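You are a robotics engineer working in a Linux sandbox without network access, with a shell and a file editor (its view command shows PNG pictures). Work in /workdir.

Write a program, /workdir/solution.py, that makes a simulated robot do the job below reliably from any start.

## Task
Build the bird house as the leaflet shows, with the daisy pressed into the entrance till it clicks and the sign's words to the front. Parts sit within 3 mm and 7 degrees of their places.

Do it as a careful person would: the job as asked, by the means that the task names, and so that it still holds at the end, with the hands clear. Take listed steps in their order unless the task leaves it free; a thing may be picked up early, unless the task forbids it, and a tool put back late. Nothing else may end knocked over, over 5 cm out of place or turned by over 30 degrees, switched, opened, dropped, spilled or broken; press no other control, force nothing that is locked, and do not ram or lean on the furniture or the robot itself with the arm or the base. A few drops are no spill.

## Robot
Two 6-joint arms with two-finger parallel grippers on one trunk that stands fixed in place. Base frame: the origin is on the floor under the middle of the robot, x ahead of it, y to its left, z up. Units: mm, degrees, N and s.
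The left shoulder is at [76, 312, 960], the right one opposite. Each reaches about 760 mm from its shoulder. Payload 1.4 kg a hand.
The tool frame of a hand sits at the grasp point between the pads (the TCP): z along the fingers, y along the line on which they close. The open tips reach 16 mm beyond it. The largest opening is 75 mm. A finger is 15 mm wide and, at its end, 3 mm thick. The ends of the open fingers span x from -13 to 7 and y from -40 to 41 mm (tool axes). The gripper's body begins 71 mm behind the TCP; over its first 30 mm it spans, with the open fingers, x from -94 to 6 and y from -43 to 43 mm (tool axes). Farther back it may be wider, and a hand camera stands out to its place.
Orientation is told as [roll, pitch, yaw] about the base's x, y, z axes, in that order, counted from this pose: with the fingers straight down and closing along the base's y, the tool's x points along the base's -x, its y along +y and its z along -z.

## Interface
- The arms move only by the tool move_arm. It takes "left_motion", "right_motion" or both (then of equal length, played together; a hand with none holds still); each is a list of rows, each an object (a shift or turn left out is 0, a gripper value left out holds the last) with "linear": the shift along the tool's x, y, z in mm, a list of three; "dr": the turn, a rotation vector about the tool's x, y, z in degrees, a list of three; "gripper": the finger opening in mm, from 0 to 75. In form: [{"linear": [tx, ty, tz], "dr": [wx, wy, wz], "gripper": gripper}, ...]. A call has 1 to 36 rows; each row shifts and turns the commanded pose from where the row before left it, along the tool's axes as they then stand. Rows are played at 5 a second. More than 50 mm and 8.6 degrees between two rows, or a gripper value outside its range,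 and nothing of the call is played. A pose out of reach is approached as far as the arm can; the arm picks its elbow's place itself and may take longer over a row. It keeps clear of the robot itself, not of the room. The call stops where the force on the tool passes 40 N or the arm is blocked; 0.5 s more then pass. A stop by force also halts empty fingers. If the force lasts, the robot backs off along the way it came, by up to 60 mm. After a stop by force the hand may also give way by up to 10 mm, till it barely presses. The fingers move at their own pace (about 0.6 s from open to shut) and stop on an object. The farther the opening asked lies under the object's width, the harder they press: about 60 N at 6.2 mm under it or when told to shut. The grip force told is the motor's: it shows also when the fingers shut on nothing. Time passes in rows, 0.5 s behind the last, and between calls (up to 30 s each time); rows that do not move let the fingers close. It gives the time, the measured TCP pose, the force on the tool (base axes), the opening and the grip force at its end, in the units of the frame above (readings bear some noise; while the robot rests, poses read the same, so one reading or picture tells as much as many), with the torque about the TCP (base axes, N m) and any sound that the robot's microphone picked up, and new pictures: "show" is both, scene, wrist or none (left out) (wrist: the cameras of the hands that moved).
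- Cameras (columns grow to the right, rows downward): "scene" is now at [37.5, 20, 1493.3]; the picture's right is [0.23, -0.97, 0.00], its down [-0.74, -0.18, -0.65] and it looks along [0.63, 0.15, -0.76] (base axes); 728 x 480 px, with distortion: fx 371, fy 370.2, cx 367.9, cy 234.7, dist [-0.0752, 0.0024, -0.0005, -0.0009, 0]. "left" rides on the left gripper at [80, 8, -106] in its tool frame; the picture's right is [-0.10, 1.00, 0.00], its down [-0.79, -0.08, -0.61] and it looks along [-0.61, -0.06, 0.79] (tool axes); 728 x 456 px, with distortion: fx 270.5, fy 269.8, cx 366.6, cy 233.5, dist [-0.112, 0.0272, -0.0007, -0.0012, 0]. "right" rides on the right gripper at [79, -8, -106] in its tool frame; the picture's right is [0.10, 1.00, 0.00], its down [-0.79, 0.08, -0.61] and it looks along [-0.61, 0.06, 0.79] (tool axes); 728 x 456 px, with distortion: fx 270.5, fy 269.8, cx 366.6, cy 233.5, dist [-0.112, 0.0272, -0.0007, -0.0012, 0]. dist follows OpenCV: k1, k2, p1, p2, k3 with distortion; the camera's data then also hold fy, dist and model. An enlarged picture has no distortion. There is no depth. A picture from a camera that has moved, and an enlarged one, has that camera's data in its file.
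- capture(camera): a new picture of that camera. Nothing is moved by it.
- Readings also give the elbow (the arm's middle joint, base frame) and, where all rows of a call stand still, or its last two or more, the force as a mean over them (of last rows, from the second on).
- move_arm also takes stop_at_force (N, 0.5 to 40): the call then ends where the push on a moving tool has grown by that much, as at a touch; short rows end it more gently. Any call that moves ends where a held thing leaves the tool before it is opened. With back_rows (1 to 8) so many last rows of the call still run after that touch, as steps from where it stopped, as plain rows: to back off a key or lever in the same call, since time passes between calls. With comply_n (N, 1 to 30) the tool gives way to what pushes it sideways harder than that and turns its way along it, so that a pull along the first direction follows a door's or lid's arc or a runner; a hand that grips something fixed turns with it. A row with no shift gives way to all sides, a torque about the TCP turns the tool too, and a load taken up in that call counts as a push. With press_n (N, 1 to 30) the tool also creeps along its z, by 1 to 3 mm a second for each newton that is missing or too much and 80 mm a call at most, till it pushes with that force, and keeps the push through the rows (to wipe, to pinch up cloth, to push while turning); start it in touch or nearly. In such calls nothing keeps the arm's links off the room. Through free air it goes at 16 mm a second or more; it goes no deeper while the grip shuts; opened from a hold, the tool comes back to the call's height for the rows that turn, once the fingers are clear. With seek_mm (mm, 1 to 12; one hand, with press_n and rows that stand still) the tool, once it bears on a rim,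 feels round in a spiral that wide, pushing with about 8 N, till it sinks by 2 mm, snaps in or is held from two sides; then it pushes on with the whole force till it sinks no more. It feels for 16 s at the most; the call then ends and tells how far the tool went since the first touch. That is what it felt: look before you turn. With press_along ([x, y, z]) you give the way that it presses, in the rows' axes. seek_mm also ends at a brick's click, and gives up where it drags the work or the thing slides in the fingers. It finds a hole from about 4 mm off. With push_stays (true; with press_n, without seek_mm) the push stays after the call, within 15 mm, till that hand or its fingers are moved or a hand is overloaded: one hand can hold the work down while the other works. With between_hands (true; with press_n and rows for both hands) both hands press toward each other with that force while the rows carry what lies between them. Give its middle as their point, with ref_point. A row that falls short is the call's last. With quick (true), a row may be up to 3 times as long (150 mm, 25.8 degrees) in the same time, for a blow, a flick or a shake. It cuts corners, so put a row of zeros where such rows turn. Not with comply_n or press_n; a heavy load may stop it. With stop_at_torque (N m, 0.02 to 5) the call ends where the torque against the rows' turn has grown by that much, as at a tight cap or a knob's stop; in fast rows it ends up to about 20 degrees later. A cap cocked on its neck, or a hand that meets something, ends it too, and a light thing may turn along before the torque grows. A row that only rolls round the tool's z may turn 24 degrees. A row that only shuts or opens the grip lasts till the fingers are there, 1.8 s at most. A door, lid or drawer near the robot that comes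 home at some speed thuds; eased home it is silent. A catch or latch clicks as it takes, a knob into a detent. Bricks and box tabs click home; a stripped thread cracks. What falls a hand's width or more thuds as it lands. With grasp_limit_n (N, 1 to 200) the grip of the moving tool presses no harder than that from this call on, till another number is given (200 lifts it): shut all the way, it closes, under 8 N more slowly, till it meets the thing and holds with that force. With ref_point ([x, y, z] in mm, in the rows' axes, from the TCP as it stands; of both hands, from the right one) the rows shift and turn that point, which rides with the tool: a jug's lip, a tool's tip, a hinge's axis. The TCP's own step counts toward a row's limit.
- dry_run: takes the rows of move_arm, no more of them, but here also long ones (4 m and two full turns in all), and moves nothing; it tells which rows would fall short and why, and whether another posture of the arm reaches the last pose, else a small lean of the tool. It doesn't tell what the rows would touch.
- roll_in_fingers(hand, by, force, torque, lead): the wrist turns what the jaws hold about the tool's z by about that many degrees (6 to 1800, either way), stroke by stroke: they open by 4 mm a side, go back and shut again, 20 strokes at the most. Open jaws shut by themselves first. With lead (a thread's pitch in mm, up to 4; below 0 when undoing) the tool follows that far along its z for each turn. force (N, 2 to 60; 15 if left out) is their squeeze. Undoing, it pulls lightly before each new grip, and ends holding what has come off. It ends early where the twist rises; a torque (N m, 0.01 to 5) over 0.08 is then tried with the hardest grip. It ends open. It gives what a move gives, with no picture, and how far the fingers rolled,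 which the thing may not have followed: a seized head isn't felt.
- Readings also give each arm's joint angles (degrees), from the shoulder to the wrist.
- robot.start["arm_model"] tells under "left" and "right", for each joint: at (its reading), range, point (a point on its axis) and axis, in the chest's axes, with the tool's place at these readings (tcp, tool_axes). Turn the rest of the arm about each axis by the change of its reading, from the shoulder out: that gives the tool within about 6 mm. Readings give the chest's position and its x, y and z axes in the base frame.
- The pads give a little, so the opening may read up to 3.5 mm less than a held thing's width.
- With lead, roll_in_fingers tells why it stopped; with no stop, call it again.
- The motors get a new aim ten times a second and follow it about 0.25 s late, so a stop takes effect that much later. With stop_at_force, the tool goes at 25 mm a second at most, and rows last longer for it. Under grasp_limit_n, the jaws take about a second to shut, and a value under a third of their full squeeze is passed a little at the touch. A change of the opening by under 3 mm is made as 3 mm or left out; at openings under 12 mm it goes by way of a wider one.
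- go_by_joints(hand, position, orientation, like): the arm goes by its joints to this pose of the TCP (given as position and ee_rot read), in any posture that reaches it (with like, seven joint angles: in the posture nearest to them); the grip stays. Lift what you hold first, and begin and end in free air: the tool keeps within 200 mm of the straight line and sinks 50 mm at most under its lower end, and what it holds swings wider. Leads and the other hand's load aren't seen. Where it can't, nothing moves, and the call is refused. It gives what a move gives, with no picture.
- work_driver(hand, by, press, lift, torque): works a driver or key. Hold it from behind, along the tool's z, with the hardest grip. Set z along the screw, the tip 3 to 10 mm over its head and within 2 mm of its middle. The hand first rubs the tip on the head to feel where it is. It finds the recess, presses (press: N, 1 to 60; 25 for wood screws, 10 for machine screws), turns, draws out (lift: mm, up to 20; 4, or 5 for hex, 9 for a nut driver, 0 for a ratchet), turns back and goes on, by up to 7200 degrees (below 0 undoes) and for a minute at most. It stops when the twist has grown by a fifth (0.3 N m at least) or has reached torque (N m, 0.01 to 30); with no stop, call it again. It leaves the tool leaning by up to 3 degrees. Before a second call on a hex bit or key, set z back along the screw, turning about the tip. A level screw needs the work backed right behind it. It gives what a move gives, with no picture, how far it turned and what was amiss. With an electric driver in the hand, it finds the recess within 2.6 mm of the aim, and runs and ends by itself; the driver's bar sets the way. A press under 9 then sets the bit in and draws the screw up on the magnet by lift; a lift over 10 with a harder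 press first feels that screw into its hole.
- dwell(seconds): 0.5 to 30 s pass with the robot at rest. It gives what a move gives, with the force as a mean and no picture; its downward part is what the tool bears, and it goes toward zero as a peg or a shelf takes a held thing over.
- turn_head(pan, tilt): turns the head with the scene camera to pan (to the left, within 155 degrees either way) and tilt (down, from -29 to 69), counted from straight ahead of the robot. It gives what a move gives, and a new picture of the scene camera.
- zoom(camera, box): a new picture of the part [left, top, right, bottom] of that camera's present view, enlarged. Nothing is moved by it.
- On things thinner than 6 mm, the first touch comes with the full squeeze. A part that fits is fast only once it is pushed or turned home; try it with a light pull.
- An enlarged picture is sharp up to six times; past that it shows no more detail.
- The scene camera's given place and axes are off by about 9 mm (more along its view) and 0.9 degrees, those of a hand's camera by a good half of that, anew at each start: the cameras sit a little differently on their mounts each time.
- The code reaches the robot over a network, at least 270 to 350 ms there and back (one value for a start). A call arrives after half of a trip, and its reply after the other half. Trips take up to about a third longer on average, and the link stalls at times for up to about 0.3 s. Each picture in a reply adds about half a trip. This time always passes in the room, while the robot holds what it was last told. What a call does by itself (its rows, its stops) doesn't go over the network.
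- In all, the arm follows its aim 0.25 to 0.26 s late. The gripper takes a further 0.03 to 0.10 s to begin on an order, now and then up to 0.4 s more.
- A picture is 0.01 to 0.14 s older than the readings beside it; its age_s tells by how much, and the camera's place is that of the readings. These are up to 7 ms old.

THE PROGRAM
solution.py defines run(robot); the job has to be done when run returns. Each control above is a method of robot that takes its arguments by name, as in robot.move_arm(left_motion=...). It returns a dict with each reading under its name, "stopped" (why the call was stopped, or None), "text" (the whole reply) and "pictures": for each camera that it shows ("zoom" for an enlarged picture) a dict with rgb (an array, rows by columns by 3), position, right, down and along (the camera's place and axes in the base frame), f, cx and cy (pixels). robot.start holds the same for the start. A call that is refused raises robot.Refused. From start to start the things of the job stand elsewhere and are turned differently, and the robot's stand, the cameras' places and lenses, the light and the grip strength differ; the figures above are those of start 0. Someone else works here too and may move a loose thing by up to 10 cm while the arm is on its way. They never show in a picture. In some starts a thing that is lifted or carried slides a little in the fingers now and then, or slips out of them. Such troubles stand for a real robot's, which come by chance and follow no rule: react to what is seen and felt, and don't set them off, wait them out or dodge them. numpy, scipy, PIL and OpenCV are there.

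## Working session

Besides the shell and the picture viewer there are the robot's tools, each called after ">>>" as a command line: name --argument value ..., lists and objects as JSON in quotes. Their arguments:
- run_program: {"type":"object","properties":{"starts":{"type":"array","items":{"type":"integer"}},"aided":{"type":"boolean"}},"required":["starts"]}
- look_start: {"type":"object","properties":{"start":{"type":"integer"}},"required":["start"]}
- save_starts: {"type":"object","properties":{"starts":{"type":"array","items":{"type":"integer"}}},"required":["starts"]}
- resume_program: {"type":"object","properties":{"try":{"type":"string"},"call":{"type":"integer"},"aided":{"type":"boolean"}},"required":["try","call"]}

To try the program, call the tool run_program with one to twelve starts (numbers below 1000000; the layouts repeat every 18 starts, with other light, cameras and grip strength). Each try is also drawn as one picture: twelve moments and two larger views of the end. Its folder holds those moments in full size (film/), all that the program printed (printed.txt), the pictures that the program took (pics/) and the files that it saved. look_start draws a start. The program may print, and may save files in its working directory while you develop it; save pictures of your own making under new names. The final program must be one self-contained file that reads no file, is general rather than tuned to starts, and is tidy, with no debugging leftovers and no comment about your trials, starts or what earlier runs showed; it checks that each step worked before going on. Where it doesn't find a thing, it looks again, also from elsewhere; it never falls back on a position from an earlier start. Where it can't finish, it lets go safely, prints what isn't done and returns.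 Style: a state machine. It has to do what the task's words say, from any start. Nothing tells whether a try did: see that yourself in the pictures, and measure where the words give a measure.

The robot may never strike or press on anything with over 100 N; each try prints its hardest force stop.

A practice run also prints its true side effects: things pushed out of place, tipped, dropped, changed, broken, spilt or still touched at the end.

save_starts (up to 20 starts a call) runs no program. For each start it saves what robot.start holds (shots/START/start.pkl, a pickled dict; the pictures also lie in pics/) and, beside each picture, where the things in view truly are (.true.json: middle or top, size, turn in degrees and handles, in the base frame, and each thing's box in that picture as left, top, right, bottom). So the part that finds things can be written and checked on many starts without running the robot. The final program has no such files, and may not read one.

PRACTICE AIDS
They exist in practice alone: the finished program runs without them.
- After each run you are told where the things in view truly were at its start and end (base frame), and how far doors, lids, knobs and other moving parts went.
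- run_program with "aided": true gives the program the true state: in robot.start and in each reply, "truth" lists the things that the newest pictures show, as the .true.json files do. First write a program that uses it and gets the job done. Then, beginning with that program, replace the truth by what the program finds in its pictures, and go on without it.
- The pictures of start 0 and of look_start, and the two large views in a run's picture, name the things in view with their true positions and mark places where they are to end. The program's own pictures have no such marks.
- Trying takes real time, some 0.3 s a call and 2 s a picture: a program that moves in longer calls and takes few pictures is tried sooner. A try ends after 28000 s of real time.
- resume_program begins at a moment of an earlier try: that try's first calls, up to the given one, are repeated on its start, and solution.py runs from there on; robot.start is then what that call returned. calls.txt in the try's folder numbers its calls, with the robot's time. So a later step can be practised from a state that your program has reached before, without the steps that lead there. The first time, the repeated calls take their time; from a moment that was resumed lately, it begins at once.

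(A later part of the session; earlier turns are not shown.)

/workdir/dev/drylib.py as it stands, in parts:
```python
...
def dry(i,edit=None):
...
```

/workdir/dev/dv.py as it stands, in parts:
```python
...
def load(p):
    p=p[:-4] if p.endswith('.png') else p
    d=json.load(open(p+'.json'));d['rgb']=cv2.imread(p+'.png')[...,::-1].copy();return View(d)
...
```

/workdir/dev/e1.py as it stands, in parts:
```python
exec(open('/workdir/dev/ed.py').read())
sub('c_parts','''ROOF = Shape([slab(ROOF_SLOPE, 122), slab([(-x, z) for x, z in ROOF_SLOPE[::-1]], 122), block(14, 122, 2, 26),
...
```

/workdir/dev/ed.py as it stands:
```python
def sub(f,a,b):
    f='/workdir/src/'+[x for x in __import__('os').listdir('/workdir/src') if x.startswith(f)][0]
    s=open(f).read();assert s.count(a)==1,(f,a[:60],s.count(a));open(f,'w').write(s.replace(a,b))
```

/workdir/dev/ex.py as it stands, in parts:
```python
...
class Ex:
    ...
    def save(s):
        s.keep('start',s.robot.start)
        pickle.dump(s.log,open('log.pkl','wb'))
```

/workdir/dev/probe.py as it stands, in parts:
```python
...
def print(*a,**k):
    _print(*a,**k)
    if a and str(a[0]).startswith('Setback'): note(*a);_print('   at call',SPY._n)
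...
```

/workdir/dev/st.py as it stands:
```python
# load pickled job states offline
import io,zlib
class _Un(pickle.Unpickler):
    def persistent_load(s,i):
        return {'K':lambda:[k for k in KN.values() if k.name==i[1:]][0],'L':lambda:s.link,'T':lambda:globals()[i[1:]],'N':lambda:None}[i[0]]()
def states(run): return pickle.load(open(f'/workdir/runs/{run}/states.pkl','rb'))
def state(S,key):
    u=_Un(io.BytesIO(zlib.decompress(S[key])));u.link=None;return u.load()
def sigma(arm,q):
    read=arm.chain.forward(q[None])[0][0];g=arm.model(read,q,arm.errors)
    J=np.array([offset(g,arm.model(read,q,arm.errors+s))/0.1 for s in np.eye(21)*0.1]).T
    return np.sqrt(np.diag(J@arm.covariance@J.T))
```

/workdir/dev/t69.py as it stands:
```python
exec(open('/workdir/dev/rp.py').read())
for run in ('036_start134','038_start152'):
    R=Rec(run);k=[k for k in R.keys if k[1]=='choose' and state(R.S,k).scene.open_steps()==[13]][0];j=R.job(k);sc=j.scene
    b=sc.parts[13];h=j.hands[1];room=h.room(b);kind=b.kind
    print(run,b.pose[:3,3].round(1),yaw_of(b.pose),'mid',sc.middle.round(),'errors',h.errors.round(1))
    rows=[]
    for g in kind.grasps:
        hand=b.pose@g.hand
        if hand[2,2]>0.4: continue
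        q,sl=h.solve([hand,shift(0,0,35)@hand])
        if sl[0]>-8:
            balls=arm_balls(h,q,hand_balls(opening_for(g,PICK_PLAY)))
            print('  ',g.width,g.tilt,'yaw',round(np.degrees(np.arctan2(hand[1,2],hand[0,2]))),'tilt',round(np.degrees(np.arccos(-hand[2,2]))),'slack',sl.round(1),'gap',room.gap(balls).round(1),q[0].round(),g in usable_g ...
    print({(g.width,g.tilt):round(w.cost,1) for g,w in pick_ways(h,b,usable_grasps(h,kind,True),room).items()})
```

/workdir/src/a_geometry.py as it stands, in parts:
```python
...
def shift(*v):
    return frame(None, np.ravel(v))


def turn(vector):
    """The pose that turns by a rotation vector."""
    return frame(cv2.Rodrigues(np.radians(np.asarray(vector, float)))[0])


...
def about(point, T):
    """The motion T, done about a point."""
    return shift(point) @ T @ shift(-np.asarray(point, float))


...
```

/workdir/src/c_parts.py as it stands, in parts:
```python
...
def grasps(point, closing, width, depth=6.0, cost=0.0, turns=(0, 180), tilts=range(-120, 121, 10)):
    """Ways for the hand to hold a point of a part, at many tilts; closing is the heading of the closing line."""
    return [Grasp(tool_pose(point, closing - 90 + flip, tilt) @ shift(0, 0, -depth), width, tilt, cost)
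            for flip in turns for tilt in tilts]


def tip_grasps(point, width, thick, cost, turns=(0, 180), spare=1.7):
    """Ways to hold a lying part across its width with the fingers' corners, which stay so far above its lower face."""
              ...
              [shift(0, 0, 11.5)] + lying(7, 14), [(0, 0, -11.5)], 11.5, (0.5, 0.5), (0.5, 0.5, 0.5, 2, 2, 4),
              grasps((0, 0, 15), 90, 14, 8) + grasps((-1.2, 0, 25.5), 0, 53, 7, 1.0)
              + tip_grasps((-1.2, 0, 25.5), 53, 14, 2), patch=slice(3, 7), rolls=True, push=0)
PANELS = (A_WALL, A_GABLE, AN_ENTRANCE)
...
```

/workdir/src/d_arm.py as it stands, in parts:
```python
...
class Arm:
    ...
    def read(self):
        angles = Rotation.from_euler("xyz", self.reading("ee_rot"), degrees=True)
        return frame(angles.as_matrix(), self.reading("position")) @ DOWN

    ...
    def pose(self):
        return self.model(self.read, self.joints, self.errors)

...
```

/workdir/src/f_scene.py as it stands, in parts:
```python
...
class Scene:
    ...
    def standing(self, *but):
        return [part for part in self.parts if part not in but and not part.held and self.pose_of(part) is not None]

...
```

```bash
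cd /workdir && cat dev/dry.py dev/drylib.py; ls shots | tr '\n' ' '
```

```text
exec(open('/workdir/dev/drylib.py').read())
for i in sys.argv[1:]: dry(int(i))
# kinematic dry run of the whole job: perfect arms, perfect vision
exec(open('/workdir/dev/off.py').read())
import types,traceback
class DryRobot:
    Refused=RuntimeError
    def __init__(s,i):
        s.start=start(i);s.state=dict(s.start);s.n=0;s.rows=0
        s.ch={h:Chain(s.start['arm_model'][h],np.array(s.start['chest position'])) for h in('left','right')}
        s.T={h:frame(Rotation.from_euler('xyz',s.start[h+'_ee_rot'],degrees=True).as_matrix(),s.start[h+'_position'])@DOWN for h in s.ch}
        s.width={'left':0,'right':0}
    def move_arm(s,**k):
        s.n+=1;s.state=dict(s.state,stopped=None,text='')
        for h in s.ch:
            rows=k.get(h+'_motion',[]);s.rows+=len(rows);assert len(rows)<=36
            for r in rows:
                assert norm(r['linear'])<50 and norm(r['dr'])<8.6,r
                s.T[h]=s.T[h]@nudge(np.r_[r['linear'],r['dr']])
                if 'gripper' in r: s.state[h+'_finger_gap']=max(r['gripper'],s.width[h]-1)
            if rows:
                q,m=s.ch[h].solve(s.T[h]);assert m[0]<1 and s.ch[h].room(q)[0]>-1,('reach',m,q)
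                s.state.update({h+'_position':s.T[h][:3,3].copy(),h+'_ee_rot':Rotation.from_matrix((s.T[h]@DOWN)[:3,:3]).as_euler('xyz',degrees=True),h+'_joint angles':np.insert(q[0],2,0)})
        return s.state
    def dwell(s,**k): return s.state
class SPY: _n=0
def locate(views,shape,g,*a,**k): return Sighting(np.reshape(g,(-1,4,4))[0],0.9,100)
def locate_widely(view,shape,g,*a): return Sighting(g.copy(),0.9,100)
Hand.view=lambda s,*a,**k:types.SimpleNamespace(told=np.zeros(3),pose=s.pose)
Hand.calibrate=lambda s:True
Scene.close_view=lambda s,*a,**k:None
Hand.push_home=Hand.press_home=lambda s,goal,*a:s.go(goal@inv(s.hold))
_g=Hand.grasp
def _grasp(s,part,grasp,way,*a,**k):
    s.link.robot.width[s.name]=grasp.width;OUT.append(f'{part.kind.name[:3]}:{s.name[0].upper()}{grasp.width:.0f}/{grasp.tilt}');return _g(s,part,grasp,way,*a,**k)
Hand.grasp=_grasp
_s=Hand.shove
def _shove(s,*a):
    _s(s,*a);OUT[-1]+=f'(turn>{s.scene.bases["plate"][0,3]:.0f},{s.scene.bases["plate"][1,3]:.0f},{yaw_of(s.scene.bases["plate"]):.0f})'
Hand.shove=_shove
_t=Hand.travel
def _travel(s,*a,**k):
    try: return _t(s,*a,**k)
    except Trouble: OUT.append('NOWAY@'+traceback.extract_stack()[-2].name);raise
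Hand.travel=_travel
def dry(i,edit=None):
    global OUT
    OUT=[];r=DryRobot(i);job=Job(r);sc=job.scene;P,BL,BR,parts=layout(i)
    if not any(k is A_BIRD for k,_ in parts): parts.append((A_BIRD,BR@shift(100,85,12)))
    if not any(k is A_ROOF for k,_ in parts): parts.append((A_ROOF,BR@shift(-45,80,66)))
    if not any(k is A_DAISY for k,_ in parts): parts.append((A_DAISY,BR@shift(-30,-30,9)))
    def survey():
        if not sc.bases:
            sc.bases.update(plate=P,left=BL,right=BR)
            for p in sc.parts: p.pose=parts.pop([k is p.kind for k,_ in parts].index(True))[1]
            if edit: edit(sc)
    sc.survey=survey;t=time.time()
    globals()['print']=lambda *a,**k:OUT.append(str(a[0])) if isinstance(a[0],str) and a[0].endswith('.') else None
    try: job.run(job.survey)
    except Exception: OUT.append(traceback.format_exc(limit=-3))
    del globals()['print']
    print(i,f'{time.time()-t:.0f}s calls={r.n} rows={r.rows} built={sum(p.step is not None for p in sc.parts)}',' '.join(OUT),flush=True)

OUT=[]
def setup(i,upto):
    r=DryRobot(i);job=Job(r);sc=job.scene;P,BL,BR,parts=layout(i)
    if not any(k is A_BIRD for k,_ in parts): parts.append((A_BIRD,BR@shift(100,85,12)))
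    if not any(k is A_ROOF for k,_ in parts): parts.append((A_ROOF,BR@shift(-45,80,66)))
    if not any(k is A_DAISY for k,_ in parts): parts.append((A_DAISY,BR@shift(-30,-30,9)))
    sc.bases.update(plate=standing(*P[:3,3],-90),left=BL,right=BR);sc.bases['plate']=sc.home()
    for n,p in enumerate(sc.parts):
        p.pose=parts.pop([k is p.kind for k,_ in parts].index(True))[1]
        if n<upto: p.step,p.seat=n,STEPS[n].slot
    sc.survey=lambda:None;job.unready=[]
    for h in job.hands: h.fly(h.parked)
    return job
def names(found):
    d={}
    for g,w in found.items(): d.setdefault((round(g.width),round(float(apply(g.hand,(0,0,0))[0]/4)) if g.width<10 else 0,round(yaw_of(g.hand@turn(Z*90))/90)%4),[]).append(g.tilt)
    return {k:sorted(v) for k,v in d.items()}
PATIENCE=9
0 1 10 11 12 13 14 15 16 17 2 3 4 5 6 7 8 9 
```

```bash
cd /workdir && cat > /tmp/e.py <<'E'
exec(open('/workdir/dev/ed.py').read())
sub('c_parts','''              grasps((0, 0, 15), 90, 14, 8) + grasps((-1.2, 0, 25.5), 0, 53, 7, 1.0)
              + tip_grasps((-1.2, 0, 25.5), 53, 14, 2), patch=slice(3, 7), rolls=True, push=0)''','''              grasps((0, 0, 15), 90, 14, 8) + grasps((0, 0, 17), 90, 14, 8, 0.5, tilts=(-55, -45, -35, 35, 45, 55))
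              + grasps((-1.2, 0, 25.5), 0, 53, 7, 1.0) + tip_grasps((-1.2, 0, 25.5), 53, 14, 2),
              patch=slice(3, 7), rolls=True, push=0)''')
E
python /tmp/e.py; python dev/t69.py | grep -v "^   "
cat > dev/mkerr.py <<'E'
exec(open('/workdir/dev/rp.py').read())
E=[]
for run in sorted(os.listdir('runs')):
    if run[:3] in('034','036','038'):
        S,_=states(run);j=state(S,[k for k in S if k[1]=='choose'][-1]);e=np.array([h.errors for h in j.hands]);e[:,12:15]-=j.scene.origin;E.append(e)
E=np.array(E);np.save('dev/errors.npy',E);print(E.std(0).round(1))
E
python dev/mkerr.py
cat > dev/dry2.py <<'E'
# perturbed dry runs: args = seeds; layout = seed % 18
exec(open('/workdir/dev/drylib.py').read())
ERR=np.load('/workdir/dev/errors.npy')
_J=Job.__init__
def _init(s,r): _J(s,r);JOB.append(s)
Job.__init__=_init;JOB=[]
Job.take_bearings=lambda s:(s.unready.clear(),s.survey)[1]
for seed in map(int,sys.argv[1:]):
    rng=np.random.default_rng(seed)
    def edit(sc):
        for h in JOB[-1].hands: h.errors=ERR[rng.integers(len(ERR)),rng.integers(2)]*1.0 if 0 else ERR[rng.integers(len(ERR)),int(h.side<0)]*1.15
        M=about(sc.middle,standing(*rng.normal(0,3,2),0,rng.normal(0,.4)))
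        for n in sc.bases: sc.bases[n]=M@sc.bases[n]
        for p in sc.parts:
            p.pose=M@p.pose
            if p.kind in(A_BIRD,A_ROOF,A_DAISY): p.pose=shift(*rng.normal(0,1.5,2),0)@p.pose@turn(Z*rng.normal(0,1))
    print(seed,end=' ');dry(seed%18,edit)
E
cat > dry2.sh <<'E'
cd /workdir; export OMP_NUM_THREADS=1
a=();b=();n=0;for i in "$@"; do if ((n++%2)); then a+=($i); else b+=($i); fi; done
python -W ignore ${P:-dev/dry2.py} ${a[@]} > /tmp/a0 2>&1 & python -W ignore ${P:-dev/dry2.py} ${b[@]} > /tmp/a1 2>&1; wait; cat /tmp/a0 /tmp/a1
E
grep -n "def layout" -A22 dev/off.py
```

```text
036_start134 [ 698.6 -350.1  761.4] -159.59355961113346 mid [539.  68. 756.] errors [ 0.8  0.2  0.2  0.1 -0.6 -0.8  0.1  0.7 -0.  -0.3  0.2  0.  -2.7  2.1  0.3  0.3  0.4 -0.7  0.2 -0.2 -0. ]
{(14, 50): np.float64(2.2), (14, 45): np.float64(1.2)}
038_start152 [ 711.  -349.5  761.4] -159.81888089402713 mid [555.  71. 756.] errors [ 0.5  0.2  0.1  0.1 -0.6 -0.8 -0.   0.5 -0.  -0.3  0.3  0.  10.   7.5 -0.1  0.4  0.5 -0.2  0.1 -0.  -0. ]
{(14, 45): np.float64(1.3)}
[[0.7 0.2 0.3 2.5 1.6 2.7 0.1 0.2 0.1 0.1 0.1 0.  9.2 2.  1.7 0.4 0.2 0.6 0.1 0.2 0. ]
 [0.7 0.2 0.3 2.2 1.3 1.6 0.1 0.2 0.1 0.1 0.2 0.  8.2 2.3 1.5 0.3 0.3 0.5 0.1 0.2 0. ]]
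10:def layout(i):
11-    T=truth(i);parts=[(KN[n],true_pose(t)) for n in KN for t in T.get(n,[])]
12-    t=T['lawn plate'][0];P=standing(*t['centre'][:2],766,t['yaw'])
13-    g=[p for k,p in parts if k is AN_ENTRANCE][0];BL=standing(g[0,3],g[1,3],756,yaw_of(g))@shift(-65,-90,0)
14-    s=[p for k,p in parts if k is A_SIGN]
15-    if s: BR=standing(s[0][0,3],s[0][1,3],756,yaw_of(s[0]))@shift(-95,30,0)
16-    else: BR=shift(0,-590,0)@BL
17-    for side,B in (('left',BL),('right',BR)):
18-        for k,p,_ in HOLDERS[side]:
19-            Q=B@shift(p)
20-            if k is not A_BIRD and not any(norm(q[:2,3]-Q[:2,3])<20 for _,q in parts): parts.append((k,Q))
21-    return P,BL,BR,parts
22-def arms(i):
23-    l=Link(FR(i));return {h:Arm(l,h) for h in ('left','right')}
24-
25-def sim(i,P2,only=None):
26-    P,BL,BR,parts=layout(i);A=arms(i);mid=(BL[:3,3]+BR[:3,3])/2
27-    fixed=[TABLE,(STAND,np.eye(4))]+[(SCENERY,shift(mid[0],mid[1],0)),(BOARDS['left'],BL),(BOARDS['right'],BR),(PLATE,P2)];done=[];out=[]
28-    for k,slot,_ in STEPS:
29-        c=[n for n,(kk,_) in enumerate(parts) if kk is k]
30-        if not c: out.append((k.name,None));done.append((k.solid,P2@slot));continue
31-        c.sort(key=lambda n:abs(parts[n][1][1,3]))
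32-        if only is None or k in only:
```

```bash
cd /workdir && ls && cat dry2.sh && cat dev/dry2.py && cat mk.sh && wc -l src/*.py
```

```text
__pycache__
bak
dev
dry.sh
dry2.sh
mk.sh
pics
runs
shots
solution.py
sp.sh
src
st.sh
start0
cd /workdir; export OMP_NUM_THREADS=1
a=();b=();n=0;for i in "$@"; do if ((n++%2)); then a+=($i); else b+=($i); fi; done
python -W ignore ${P:-dev/dry2.py} ${a[@]} > /tmp/a0 2>&1 & python -W ignore ${P:-dev/dry2.py} ${b[@]} > /tmp/a1 2>&1; wait; cat /tmp/a0 /tmp/a1
# perturbed dry runs: args = seeds; layout = seed % 18
exec(open('/workdir/dev/drylib.py').read())
ERR=np.load('/workdir/dev/errors.npy')
_J=Job.__init__
def _init(s,r): _J(s,r);JOB.append(s)
Job.__init__=_init;JOB=[]
Job.take_bearings=lambda s:(s.unready.clear(),s.survey)[1]
for seed in map(int,sys.argv[1:]):
    rng=np.random.default_rng(seed)
    def edit(sc):
        for h in JOB[-1].hands: h.errors=ERR[rng.integers(len(ERR)),rng.integers(2)]*1.0 if 0 else ERR[rng.integers(len(ERR)),int(h.side<0)]*1.15
        M=about(sc.middle,standing(*rng.normal(0,3,2),0,rng.normal(0,.4)))
        for n in sc.bases: sc.bases[n]=M@sc.bases[n]
        for p in sc.parts:
            p.pose=M@p.pose
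            if p.kind in(A_BIRD,A_ROOF,A_DAISY): p.pose=shift(*rng.normal(0,1.5,2),0)@p.pose@turn(Z*rng.normal(0,1))
    print(seed,end=' ');dry(seed%18,edit)
#!/bin/bash
# dev build: [-r run call] [experiment files]   (-r embeds the job's state at that call, for resume_program)
cd /workdir; : > /tmp/resume.py
if [ "$1" = -r ]; then python - $2 $3 > /tmp/resume.py <<'P'
import sys,pickle,base64
S=pickle.load(open(f'runs/{sys.argv[1]}/states.pkl','rb'))[0];k=[k for k in S if k[0]==int(sys.argv[2])][0]
print(f'CALL0={k[0]}\nRESUME=({k[1]!r},{base64.b64encode(S[k])!r})');print(k,file=sys.stderr)
P
shift 3; fi
cat src/*.py dev/probe.py /tmp/resume.py "$@" dev/spy.py > solution.py; python -m py_compile solution.py
   233 src/a_geometry.py
   244 src/b_vision.py
   217 src/c_parts.py
   312 src/d_arm.py
   223 src/e_plan.py
   455 src/f_scene.py
   525 src/g_hand.py
   251 src/h_job.py
  2460 total
```

```bash
cd /workdir && python -c "
import numpy as np
np.set_printoptions(precision=3,suppress=True,linewidth=200)
E=np.load('dev/errors.npy');print(E.shape);print(E.mean(0));print(E.std(0))"; cat dev/drylib.py; cat src/d_arm.py
```

```text
(36, 2, 21)
[[-0.097  0.157  0.137  0.183 -0.488 -0.182  0.024  0.098 -0.159 -0.13  -0.072 -0.021 -0.549  1.387 -0.772  0.419  0.041 -2.03  -0.235 -0.009  0.001]
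 [ 0.271 -0.16   0.51   0.412  0.608 -0.362 -0.013  0.36  -0.179 -0.263 -0.275 -0.04   2.07  -0.19  -0.285  0.445  0.125 -0.556  0.147 -0.042 -0.009]]
[[0.665 0.203 0.312 2.503 1.569 2.699 0.05  0.157 0.106 0.113 0.113 0.045 9.168 2.045 1.677 0.39  0.21  0.555 0.116 0.243 0.046]
 [0.659 0.229 0.341 2.196 1.314 1.623 0.072 0.16  0.082 0.08  0.224 0.048 8.178 2.264 1.457 0.343 0.306 0.523 0.107 0.163 0.03 ]]
# kinematic dry run of the whole job: perfect arms, perfect vision
exec(open('/workdir/dev/off.py').read())
import types,traceback
class DryRobot:
    Refused=RuntimeError
    def __init__(s,i):
        s.start=start(i);s.state=dict(s.start);s.n=0;s.rows=0
        s.ch={h:Chain(s.start['arm_model'][h],np.array(s.start['chest position'])) for h in('left','right')}
        s.T={h:frame(Rotation.from_euler('xyz',s.start[h+'_ee_rot'],degrees=True).as_matrix(),s.start[h+'_position'])@DOWN for h in s.ch}
        s.width={'left':0,'right':0}
    def move_arm(s,**k):
        s.n+=1;s.state=dict(s.state,stopped=None,text='')
        for h in s.ch:
            rows=k.get(h+'_motion',[]);s.rows+=len(rows);assert len(rows)<=36
            for r in rows:
                assert norm(r['linear'])<50 and norm(r['dr'])<8.6,r
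                s.T[h]=s.T[h]@nudge(np.r_[r['linear'],r['dr']])
                if 'gripper' in r: s.state[h+'_finger_gap']=max(r['gripper'],s.width[h]-1)
            if rows:
                q,m=s.ch[h].solve(s.T[h]);assert m[0]<1 and s.ch[h].room(q)[0]>-1,('reach',m,q)
                s.state.update({h+'_position':s.T[h][:3,3].copy(),h+'_ee_rot':Rotation.from_matrix((s.T[h]@DOWN)[:3,:3]).as_euler('xyz',degrees=True),h+'_joint angles':np.insert(q[0],2,0)})
        return s.state
    def dwell(s,**k): return s.state
class SPY: _n=0
def locate(views,shape,g,*a,**k): return Sighting(np.reshape(g,(-1,4,4))[0],0.9,100)
def locate_widely(view,shape,g,*a): return Sighting(g.copy(),0.9,100)
Hand.view=lambda s,*a,**k:types.SimpleNamespace(told=np.zeros(3),pose=s.pose)
Hand.calibrate=lambda s:True
Scene.close_view=lambda s,*a,**k:None
Hand.push_home=Hand.press_home=lambda s,goal,*a:s.go(goal@inv(s.hold))
_g=Hand.grasp
def _grasp(s,part,grasp,way,*a,**k):
    s.link.robot.width[s.name]=grasp.width;OUT.append(f'{part.kind.name[:3]}:{s.name[0].upper()}{grasp.width:.0f}/{grasp.tilt}');return _g(s,part,grasp,way,*a,**k)
Hand.grasp=_grasp
_s=Hand.shove
def _shove(s,*a):
    _s(s,*a);OUT[-1]+=f'(turn>{s.scene.bases["plate"][0,3]:.0f},{s.scene.bases["plate"][1,3]:.0f},{yaw_of(s.scene.bases["plate"]):.0f})'
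Hand.shove=_shove
_t=Hand.travel
def _travel(s,*a,**k):
    try: return _t(s,*a,**k)
    except Trouble: OUT.append('NOWAY@'+traceback.extract_stack()[-2].name);raise
Hand.travel=_travel
def dry(i,edit=None):
    global OUT
    OUT=[];r=DryRobot(i);job=Job(r);sc=job.scene;P,BL,BR,parts=layout(i)
    if not any(k is A_BIRD for k,_ in parts): parts.append((A_BIRD,BR@shift(100,85,12)))
    if not any(k is A_ROOF for k,_ in parts): parts.append((A_ROOF,BR@shift(-45,80,66)))
    if not any(k is A_DAISY for k,_ in parts): parts.append((A_DAISY,BR@shift(-30,-30,9)))
    def survey():
        if not sc.bases:
            sc.bases.update(plate=P,left=BL,right=BR)
            for p in sc.parts: p.pose=parts.pop([k is p.kind for k,_ in parts].index(True))[1]
            if edit: edit(sc)
    sc.survey=survey;t=time.time()
    globals()['print']=lambda *a,**k:OUT.append(str(a[0])) if isinstance(a[0],str) and a[0].endswith('.') else None
    try: job.run(job.survey)
    except Exception: OUT.append(traceback.format_exc(limit=-3))
    del globals()['print']
    print(i,f'{time.time()-t:.0f}s calls={r.n} rows={r.rows} built={sum(p.step is not None for p in sc.parts)}',' '.join(OUT),flush=True)

OUT=[]
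def setup(i,upto):
    r=DryRobot(i);job=Job(r);sc=job.scene;P,BL,BR,parts=layout(i)
    if not any(k is A_BIRD for k,_ in parts): parts.append((A_BIRD,BR@shift(100,85,12)))
    if not any(k is A_ROOF for k,_ in parts): parts.append((A_ROOF,BR@shift(-45,80,66)))
    if not any(k is A_DAISY for k,_ in parts): parts.append((A_DAISY,BR@shift(-30,-30,9)))
    sc.bases.update(plate=standing(*P[:3,3],-90),left=BL,right=BR);sc.bases['plate']=sc.home()
    for n,p in enumerate(sc.parts):
        p.pose=parts.pop([k is p.kind for k,_ in parts].index(True))[1]
        if n<upto: p.step,p.seat=n,STEPS[n].slot
    sc.survey=lambda:None;job.unready=[]
    for h in job.hands: h.fly(h.parked)
    return job
def names(found):
    d={}
    for g,w in found.items(): d.setdefault((round(g.width),round(float(apply(g.hand,(0,0,0))[0]/4)) if g.width<10 else 0,round(yaw_of(g.hand@turn(Z*90))/90)%4),[]).append(g.tilt)
    return {k:sorted(v) for k,v in d.items()}
PATIENCE=9


# ---------------------------------------------------------------- arms

JOINTS = [0, 1, 3, 4, 5, 6]
STIFFNESS = np.array([80, 80, 80, 15, 10, 10])  # N m per radian
FINEST = 5.0  # pixels per mm, beyond which no picture is enlarged
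STAND_CORNER = np.array([142, 423, 894])
BODY_BALLS = np.array([(x, y, z, 11) for x in np.linspace(-87, -1, 6) for y in np.linspace(-36, 36, 5)
                       for z in (-68, -94)]
                      + [(-44, 0, -120, 50), (-44, 0, -160, 55), (90, 0, -118, 28), (60, 0, -122, 16),
                         (30, 0, -125, 16)])


def placed(balls, poses):
    """Balls (x, y, z, radius) at each of several poses."""
    poses = np.array(poses).reshape(-1, 4, 4)
    centres = balls[:, :3] @ poses[:, :3, :3].swapaxes(1, 2) + poses[:, None, :3, 3]
    return np.concatenate([centres, np.broadcast_to(balls[:, 3:], centres.shape[:2] + (1,))], 2)


def with_forearm(balls, tools, points):
    """A hand's balls and those of its forearm, for tool poses and the joints' points that go with them."""
    share = np.linspace(0, 1, 5)[:, None]
    forearm = points[:, 2:3] * (1 - share) + points[:, 3:4] * share
    return np.concatenate([placed(balls, tools), np.concatenate([forearm, np.full((len(tools), 5, 1), 52)], 2)], 1)


class Chain:
    """The joints of one arm."""

    def __init__(self, model, chest):
        self.rest = np.array(model["at"])[JOINTS]
        self.range = np.array(model["range"])[JOINTS]
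        self.points = np.array(model["point"])[JOINTS] + chest
        self.axes = unit(np.array(model["axis"])[JOINTS])
        self.tool = frame(Rotation.from_matrix(np.array(model["tool_axes"]).T).as_matrix(), model["tcp"] + chest)
        self.skews = np.array([np.cross(np.eye(3), axis) for axis in self.axes])
        self.squares = self.skews @ self.skews

    def forward(self, joints):
        """Tool poses, and the joints' points and axes, for rows of joint angles."""
        angles = np.radians(joints - self.rest)[..., None, None]
        turns = np.eye(3) + np.sin(angles) * self.skews + (1 - np.cos(angles)) * self.squares
        links = np.tile(np.eye(4), (len(joints), 6, 1, 1))
        links[..., :3, :3] = turns
        links[..., :3, 3] = self.points - np.einsum("njab,jb->nja", turns, self.points)
        for k in range(1, 6):
            links[:, k] = links[:, k - 1] @ links[:, k]
        points = np.einsum("njab,jb->nja", links[..., :3, :3], self.points) + links[..., :3, 3]
        return links[:, 5] @ self.tool, points, np.einsum("njab,jb->nja", links[..., :3, :3], self.axes)

    def solve(self, poses):
        """Joint angles for tool poses, and how far each misses its pose."""
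        poses = np.array(poses).reshape(-1, 4, 4)
        side = self.axes[0, 2]
        away = poses[:, :3, 3] - self.points[0]
        heading = np.degrees(np.arctan2(away[:, 1], away[:, 0]))
        twist = wrap(np.degrees(np.arctan2(-poses[:, 0, 1], poses[:, 1, 1])) - heading)
        joints = np.tile([0.0, 50.0, 75.0, 35.0, 90.0, 0.0], (len(poses), 1))
        joints[:, 0], joints[:, 5] = side * heading, -side * twist
        for _ in range(16):
            tools, points, axes = self.forward(joints)
            miss = np.c_[poses[:, :3, 3] - tools[:, :3, 3],
                         200 * Rotation.from_matrix(poses[:, :3, :3] @ tools[:, :3, :3].swapaxes(1, 2)).as_rotvec()]
            if norm(miss).max() < 0.05:
                break
            slopes = np.concatenate([np.cross(axes, tools[:, None, :3, 3] - points), 200 * axes], 2)
            step = np.degrees(np.linalg.solve(slopes @ slopes.swapaxes(1, 2) + 40 * np.eye(6),
                                              slopes @ miss[..., None]))[..., 0]
            joints += step * np.minimum(1, 25 / (np.abs(step).max(1, keepdims=True) + 1e-9))
        return joints, norm(miss)

    def ends(self, joints):
        """The upper ends of the joints' ways; the wrist's comes earlier the farther the upper arm leans out."""
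        return self.range[:, 1] - joints[..., 1:2].clip(0) * (0, 0, 0, 0.19, 0, 0)

    def room(self, joints):
        """What is left to the ends of the joints' ways, to the stretched arm and to the robot's own stand."""
        balls = with_forearm(BODY_BALLS, *self.forward(joints)[:2])
        to_stand = norm((np.abs(balls[..., :3]) - STAND_CORNER).clip(0)) - balls[..., 3] - 10
        return np.c_[joints - self.range[:, 0], self.ends(joints) - joints, (joints[:, 2] - 15) / 2, to_stand].min(1)

    def raised(self, joints, lift, fold=0):
        """A higher posture, and with fold one that is nearer to the shoulder."""
        joints = joints + (0, -lift - fold, fold, lift, 0, 0)
        return joints.clip(self.range[:, 0] + 5, self.ends(joints) - 5)


SIDEWAYS = frame(np.array([Y, Z, X]).T)
FINGER_FACE = np.array([(0.6, 14.7), (2.55, 14.7), (7.7, -12.7), (22.15, -46.5), (0.6, -46.5)])
FINGER_MARKS = {side: Shape([], [mark(FINGER_FACE * (side, 1), 6.0, SIDEWAYS)], 1.0) for side in (-1, 1)}
FINGER_PROFILE = np.array([(-0.7, 17), (3.5, 17), (9, -12), (24.5, -47), (26, -62), (1, -62)])
FINGER_BLADE = np.array([(7, 17), (-7, 17), (-52, -33), (-88, -55), (-88, -62), (7, -62)])
FINGERS = {side: Shape([Prism(FINGER_PROFILE * (side, 1), -6, 7, SIDEWAYS), slab(FINGER_BLADE, 4, 1.5 * side)], (), 50)
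           for side in (-1, 1)}
PALM = Shape([block(102, 90, -90, -59, -43)], (), 50)


def finger_rim(points):
    return (points[:, 2] > -45) & ((np.abs(points[:, 1]) > 1) | (points[:, 2] > 14.6))


class Arm:
    """One arm with its hand and camera. It learns where the hand truly is from what that camera sees.

    The unknowns are six joint offsets, six joint gains, a shift of the shoulder and a shift and turn of the tool.
    """

    SPREAD = np.r_[1.3, 1, 1, 3, 3, 3, [0.5] * 6, 12, 12, 4, [2.5] * 3, [0.4] * 3]
    NOISE = np.r_[[0.9] * 3, [0.18] * 3]

    def __init__(self, link, name):
        start = link.robot.start
        self.link, self.name, self.side = link, name, 1 if name == "left" else -1
        self.chain = Chain(start["arm_model"][name], np.array(start["chest position"]))
        self.shoulder = self.chain.points[0]
        self.lens = View(start["pictures"][name])
        self.mount = inv(self.read) @ self.lens.pose
        self.errors, self.covariance = np.zeros(len(self.SPREAD)), np.diag(self.SPREAD ** 2)
        self.aim = self.read

    def reading(self, key):
        return self.link.latest[f"{self.name}_{key}"]

    @property
    def read(self):
        angles = Rotation.from_euler("xyz", self.reading("ee_rot"), degrees=True)
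        return frame(angles.as_matrix(), self.reading("position")) @ DOWN

    @property
    def joints(self):
        return np.array(self.reading("joint angles"))[JOINTS]

    @property
    def gap(self):
        return self.reading("finger_gap")

    @property
    def force(self):
        return np.array(self.reading("force"))

    @property
    def pose(self):
        return self.model(self.read, self.joints, self.errors)

    @property
    def lag(self):
        """Where the aim lies, seen from the hand."""
        return inv(self.read) @ self.aim

    def bent(self, joints, errors):
        return joints + errors[:6] + errors[6:12] * (joints - (0, 40, 70, 50, 90, 0)) / 50

    def model(self, read, joints, errors):
        plain, true = self.chain.forward(np.array([joints, self.bent(joints, errors)]))[0]
        return shift(errors[12:15]) @ true @ inv(plain) @ read @ nudge(errors[15:])

    def forward(self, joints):
        """True tool poses, and the joints' points and axes, for rows of joint readings."""
        tools, points, axes = self.chain.forward(self.bent(joints, self.errors))
        return shift(self.errors[12:15]) @ tools @ nudge(self.errors[15:]), points + self.errors[12:15], axes

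    def solve(self, goals):
        """Joint readings for true poses, and for each the room that the arm has left there."""
        joints, miss = self.chain.solve(shift(-self.errors[12:15]) @ np.array(goals) @ inv(nudge(self.errors[15:])))
        joints = 2 * joints - self.bent(joints, self.errors)
        return joints, np.where(miss < 1, self.chain.room(joints), -20 - miss)

    def reads_for(self, goals):
        """The readings at which the hand is truly at the goals."""
        joints = self.solve(goals)[0]
        return [read @ inv(self.model(read, q, self.errors)) @ goal
                for goal, q, read in zip(goals, joints, self.chain.forward(joints)[0])]

    def strain(self, force, point=None):
        """The lead of the aim at which the soft joints exert a force (through a point) and no twist."""
        joints = self.joints
        tools, points, axes = self.forward(joints[None])
        levers = ((tools[0, :3, 3] if point is None else point) - points[0]) / 1000
        bend = np.degrees(np.cross(axes[0], levers) @ force / STIFFNESS)
        here, there = self.chain.forward(np.array([joints, joints + bend]))[0]
        return inv(here) @ there

    def learn(self, pose, doubt=1.0):
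        """Takes in that the hand has been seen at this pose; the doubt scales the noise of that sighting."""
        read, joints = self.read, self.joints
        for _ in range(2):
            guess = self.model(read, joints, self.errors)
            slopes = np.array([offset(guess, self.model(read, joints, self.errors + step)) / 0.1
                               for step in np.eye(len(self.errors)) * 0.1]).T
            spread = slopes @ self.covariance @ slopes.T + np.diag(2 * (doubt * self.NOISE) ** 2)
            gain = self.covariance @ slopes.T @ np.linalg.inv(spread)
            self.errors = self.errors + gain @ offset(guess, pose)
            self.covariance = self.covariance - gain @ slopes @ self.covariance
        self.covariance += np.diag((0.02 * self.SPREAD) ** 2)

    def cover(self, pose=np.eye(4)):
        """What of the hand may hide things from its camera."""
        return [(FINGERS[s], pose @ shift(0, s * self.gap / 2, 0)) for s in (-1, 1)] + [(PALM, pose)]

    def sees(self, pose, points):
        """Which points lie in the camera's view while the hand is at a pose."""
        return self.lens.inside(self.lens.pixels(apply(inv(pose @ self.mount), points)), 14)

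    def picture(self, points=None, margin=12):
        """A picture, placed in the tool's frame; enlarged so that it holds the points (in that frame) if given."""
        if points is None:
            view = self.link.capture(self.name)
        else:
            view = self.link.enlarge(self.name, self.lens, apply(inv(self.mount), points), margin)
        view.pose = self.mount
        return view

    def calibrate(self):
        """Finds where the camera sits on the hand, from the outline of the fingers at two openings."""
        items, given = [], self.mount
        for opening in (20, 75):
            self.grip(opening)
            view = self.picture([(6, y, z) for y in (-45, 45) for z in (16, -30)])
            items += [(view, FINGER_MARKS[s], lambda v, at=shift(0, s * self.gap / 2, 0):
                       given @ inv(nudge(v)) @ inv(given) @ at, (), finger_rim) for s in (-1, 1)]
        fit = Fit(items, [5, 5, 8, 0.4, 0.4, 0.4])
        fit.search(grid((11, 0.6), (11, 0.6), (18, 1.5), None, None, None), 2.4).refine((12, 8, 5, 3, 2, 2))
        if fit.support > 0.5:
            self.mount = given @ nudge(fit.value)
        return fit.support > 0.5

    def rows(self, reads, speed):
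        """Rows that take the aim through poses, starting and ending gently."""
        poses = [self.aim] + list(reads)
        lengths = [max(norm(d[:3]) / speed, norm(d[3:]) / min(7.5, speed / 3.5), 1e-6)
                   for d in map(offset, poses[:-1], poses[1:])]
        counts = np.maximum(1, np.ceil(lengths)).astype(int)
        steps = []
        for k, count in enumerate(counts):
            marks = list(np.arange(1, count + 1) / count)
            if k == 0 and lengths[k] > 0.9:
                marks.insert(0, 0.35 / count)
            if k == len(counts) - 1 and lengths[k] > 0.9:
                marks.insert(-1, 1 - 0.3 / count)
            steps += [between(poses[k], poses[k + 1], share) for share in marks]
        return steps

    def motion(self, steps):
        return [{"linear": d[:3].tolist(), "dr": d[3:].tolist()} for d in map(offset, [self.aim] + steps, steps)]

    def play(self, steps, opening=None, **options):
        """Takes the aim through these poses, one to a row where it can. Tells whether nothing stopped it."""
        steps = [between(a, b, (k + 1) / count) for a, b in zip([self.aim] + steps, steps)
                 for count in [1 + int(max(norm(offset(a, b).reshape(2, 3)) / (48, 8.3)))] for k in range(count)]
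        for first in range(0, len(steps), 36):
            part = steps[first:first + 36]
            rows = self.motion(part)
            if opening is not None:
                rows[0]["gripper"] = float(opening)
            reply = self.link.call("move_arm", **{f"{self.name}_motion": rows}, **options)
            cut = reply["stopped"] is not None or "out of reach" in reply["text"]
            self.aim = self.read if cut else part[-1]
            if cut:
                return False
        return True

    def grip(self, opening, **options):
        self.play([self.aim], opening, **options)

    def go(self, *goals, speed=30, lag=np.eye(4), **options):
        """Moves through true poses, allowing for a lag."""
        return self.play(self.rows([read @ lag for read in self.reads_for(goals)], speed), **options)

    def settle(self, goal, within=1.0):
        """Corrects the aim until the hand is at the goal, but does not force it there. Gives what it misses by."""
        wanted, first = self.reads_for([goal])[0], self.aim
        for _ in range(5):
            miss = offset(self.read, wanted)
            aim = self.aim @ nudge(miss * (1.0 if norm(miss[:3]) > 3 else 0.75))
            if norm(miss.reshape(2, 3)).max() < within or norm((aim - first)[:3, 3]) > 9:
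                break
            self.play(self.rows([aim], 10))
        return norm((self.read - wanted)[:3, 3])


class Link:
    """The line to the robot; it keeps the latest readings."""

    def __init__(self, robot):
        self.robot, self.latest = robot, dict(robot.start)

    def call(self, control, **arguments):
        try:
            reply = getattr(self.robot, control)(**arguments)
        except self.robot.Refused as refusal:
            raise Trouble(f"the robot refused a call ({refusal})") from refusal
        if "left_position" in reply:
            self.latest = reply
        return reply

    def capture(self, camera):
        return View(self.call("capture", camera=camera)["pictures"][camera])

    def enlarge(self, camera, lens, points, margin):
        """An enlarged picture that holds the points, which are given in the camera's axes."""
        pixels = lens.pixels(points)
        size = np.array([lens.width, lens.height])
        low, high = (pixels.min(0) - margin).clip(0, size), (pixels.max(0) + margin).clip(0, size)
        finest = lens.focal[0] / max(np.median(points[:, 2]), 100) / FINEST
        half = size * max(((high - low) / size).max(), 1 / 6, finest) / 2
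        if half[0] > 0.42 * size[0]:
            return self.capture(camera)
        middle = ((low + high) / 2).clip(half, size - half)
        box = [int(round(v)) for v in (*(middle - half), *(middle + half))]
        return View(self.call("zoom", camera=camera, box=box)["pictures"]["zoom"])
```

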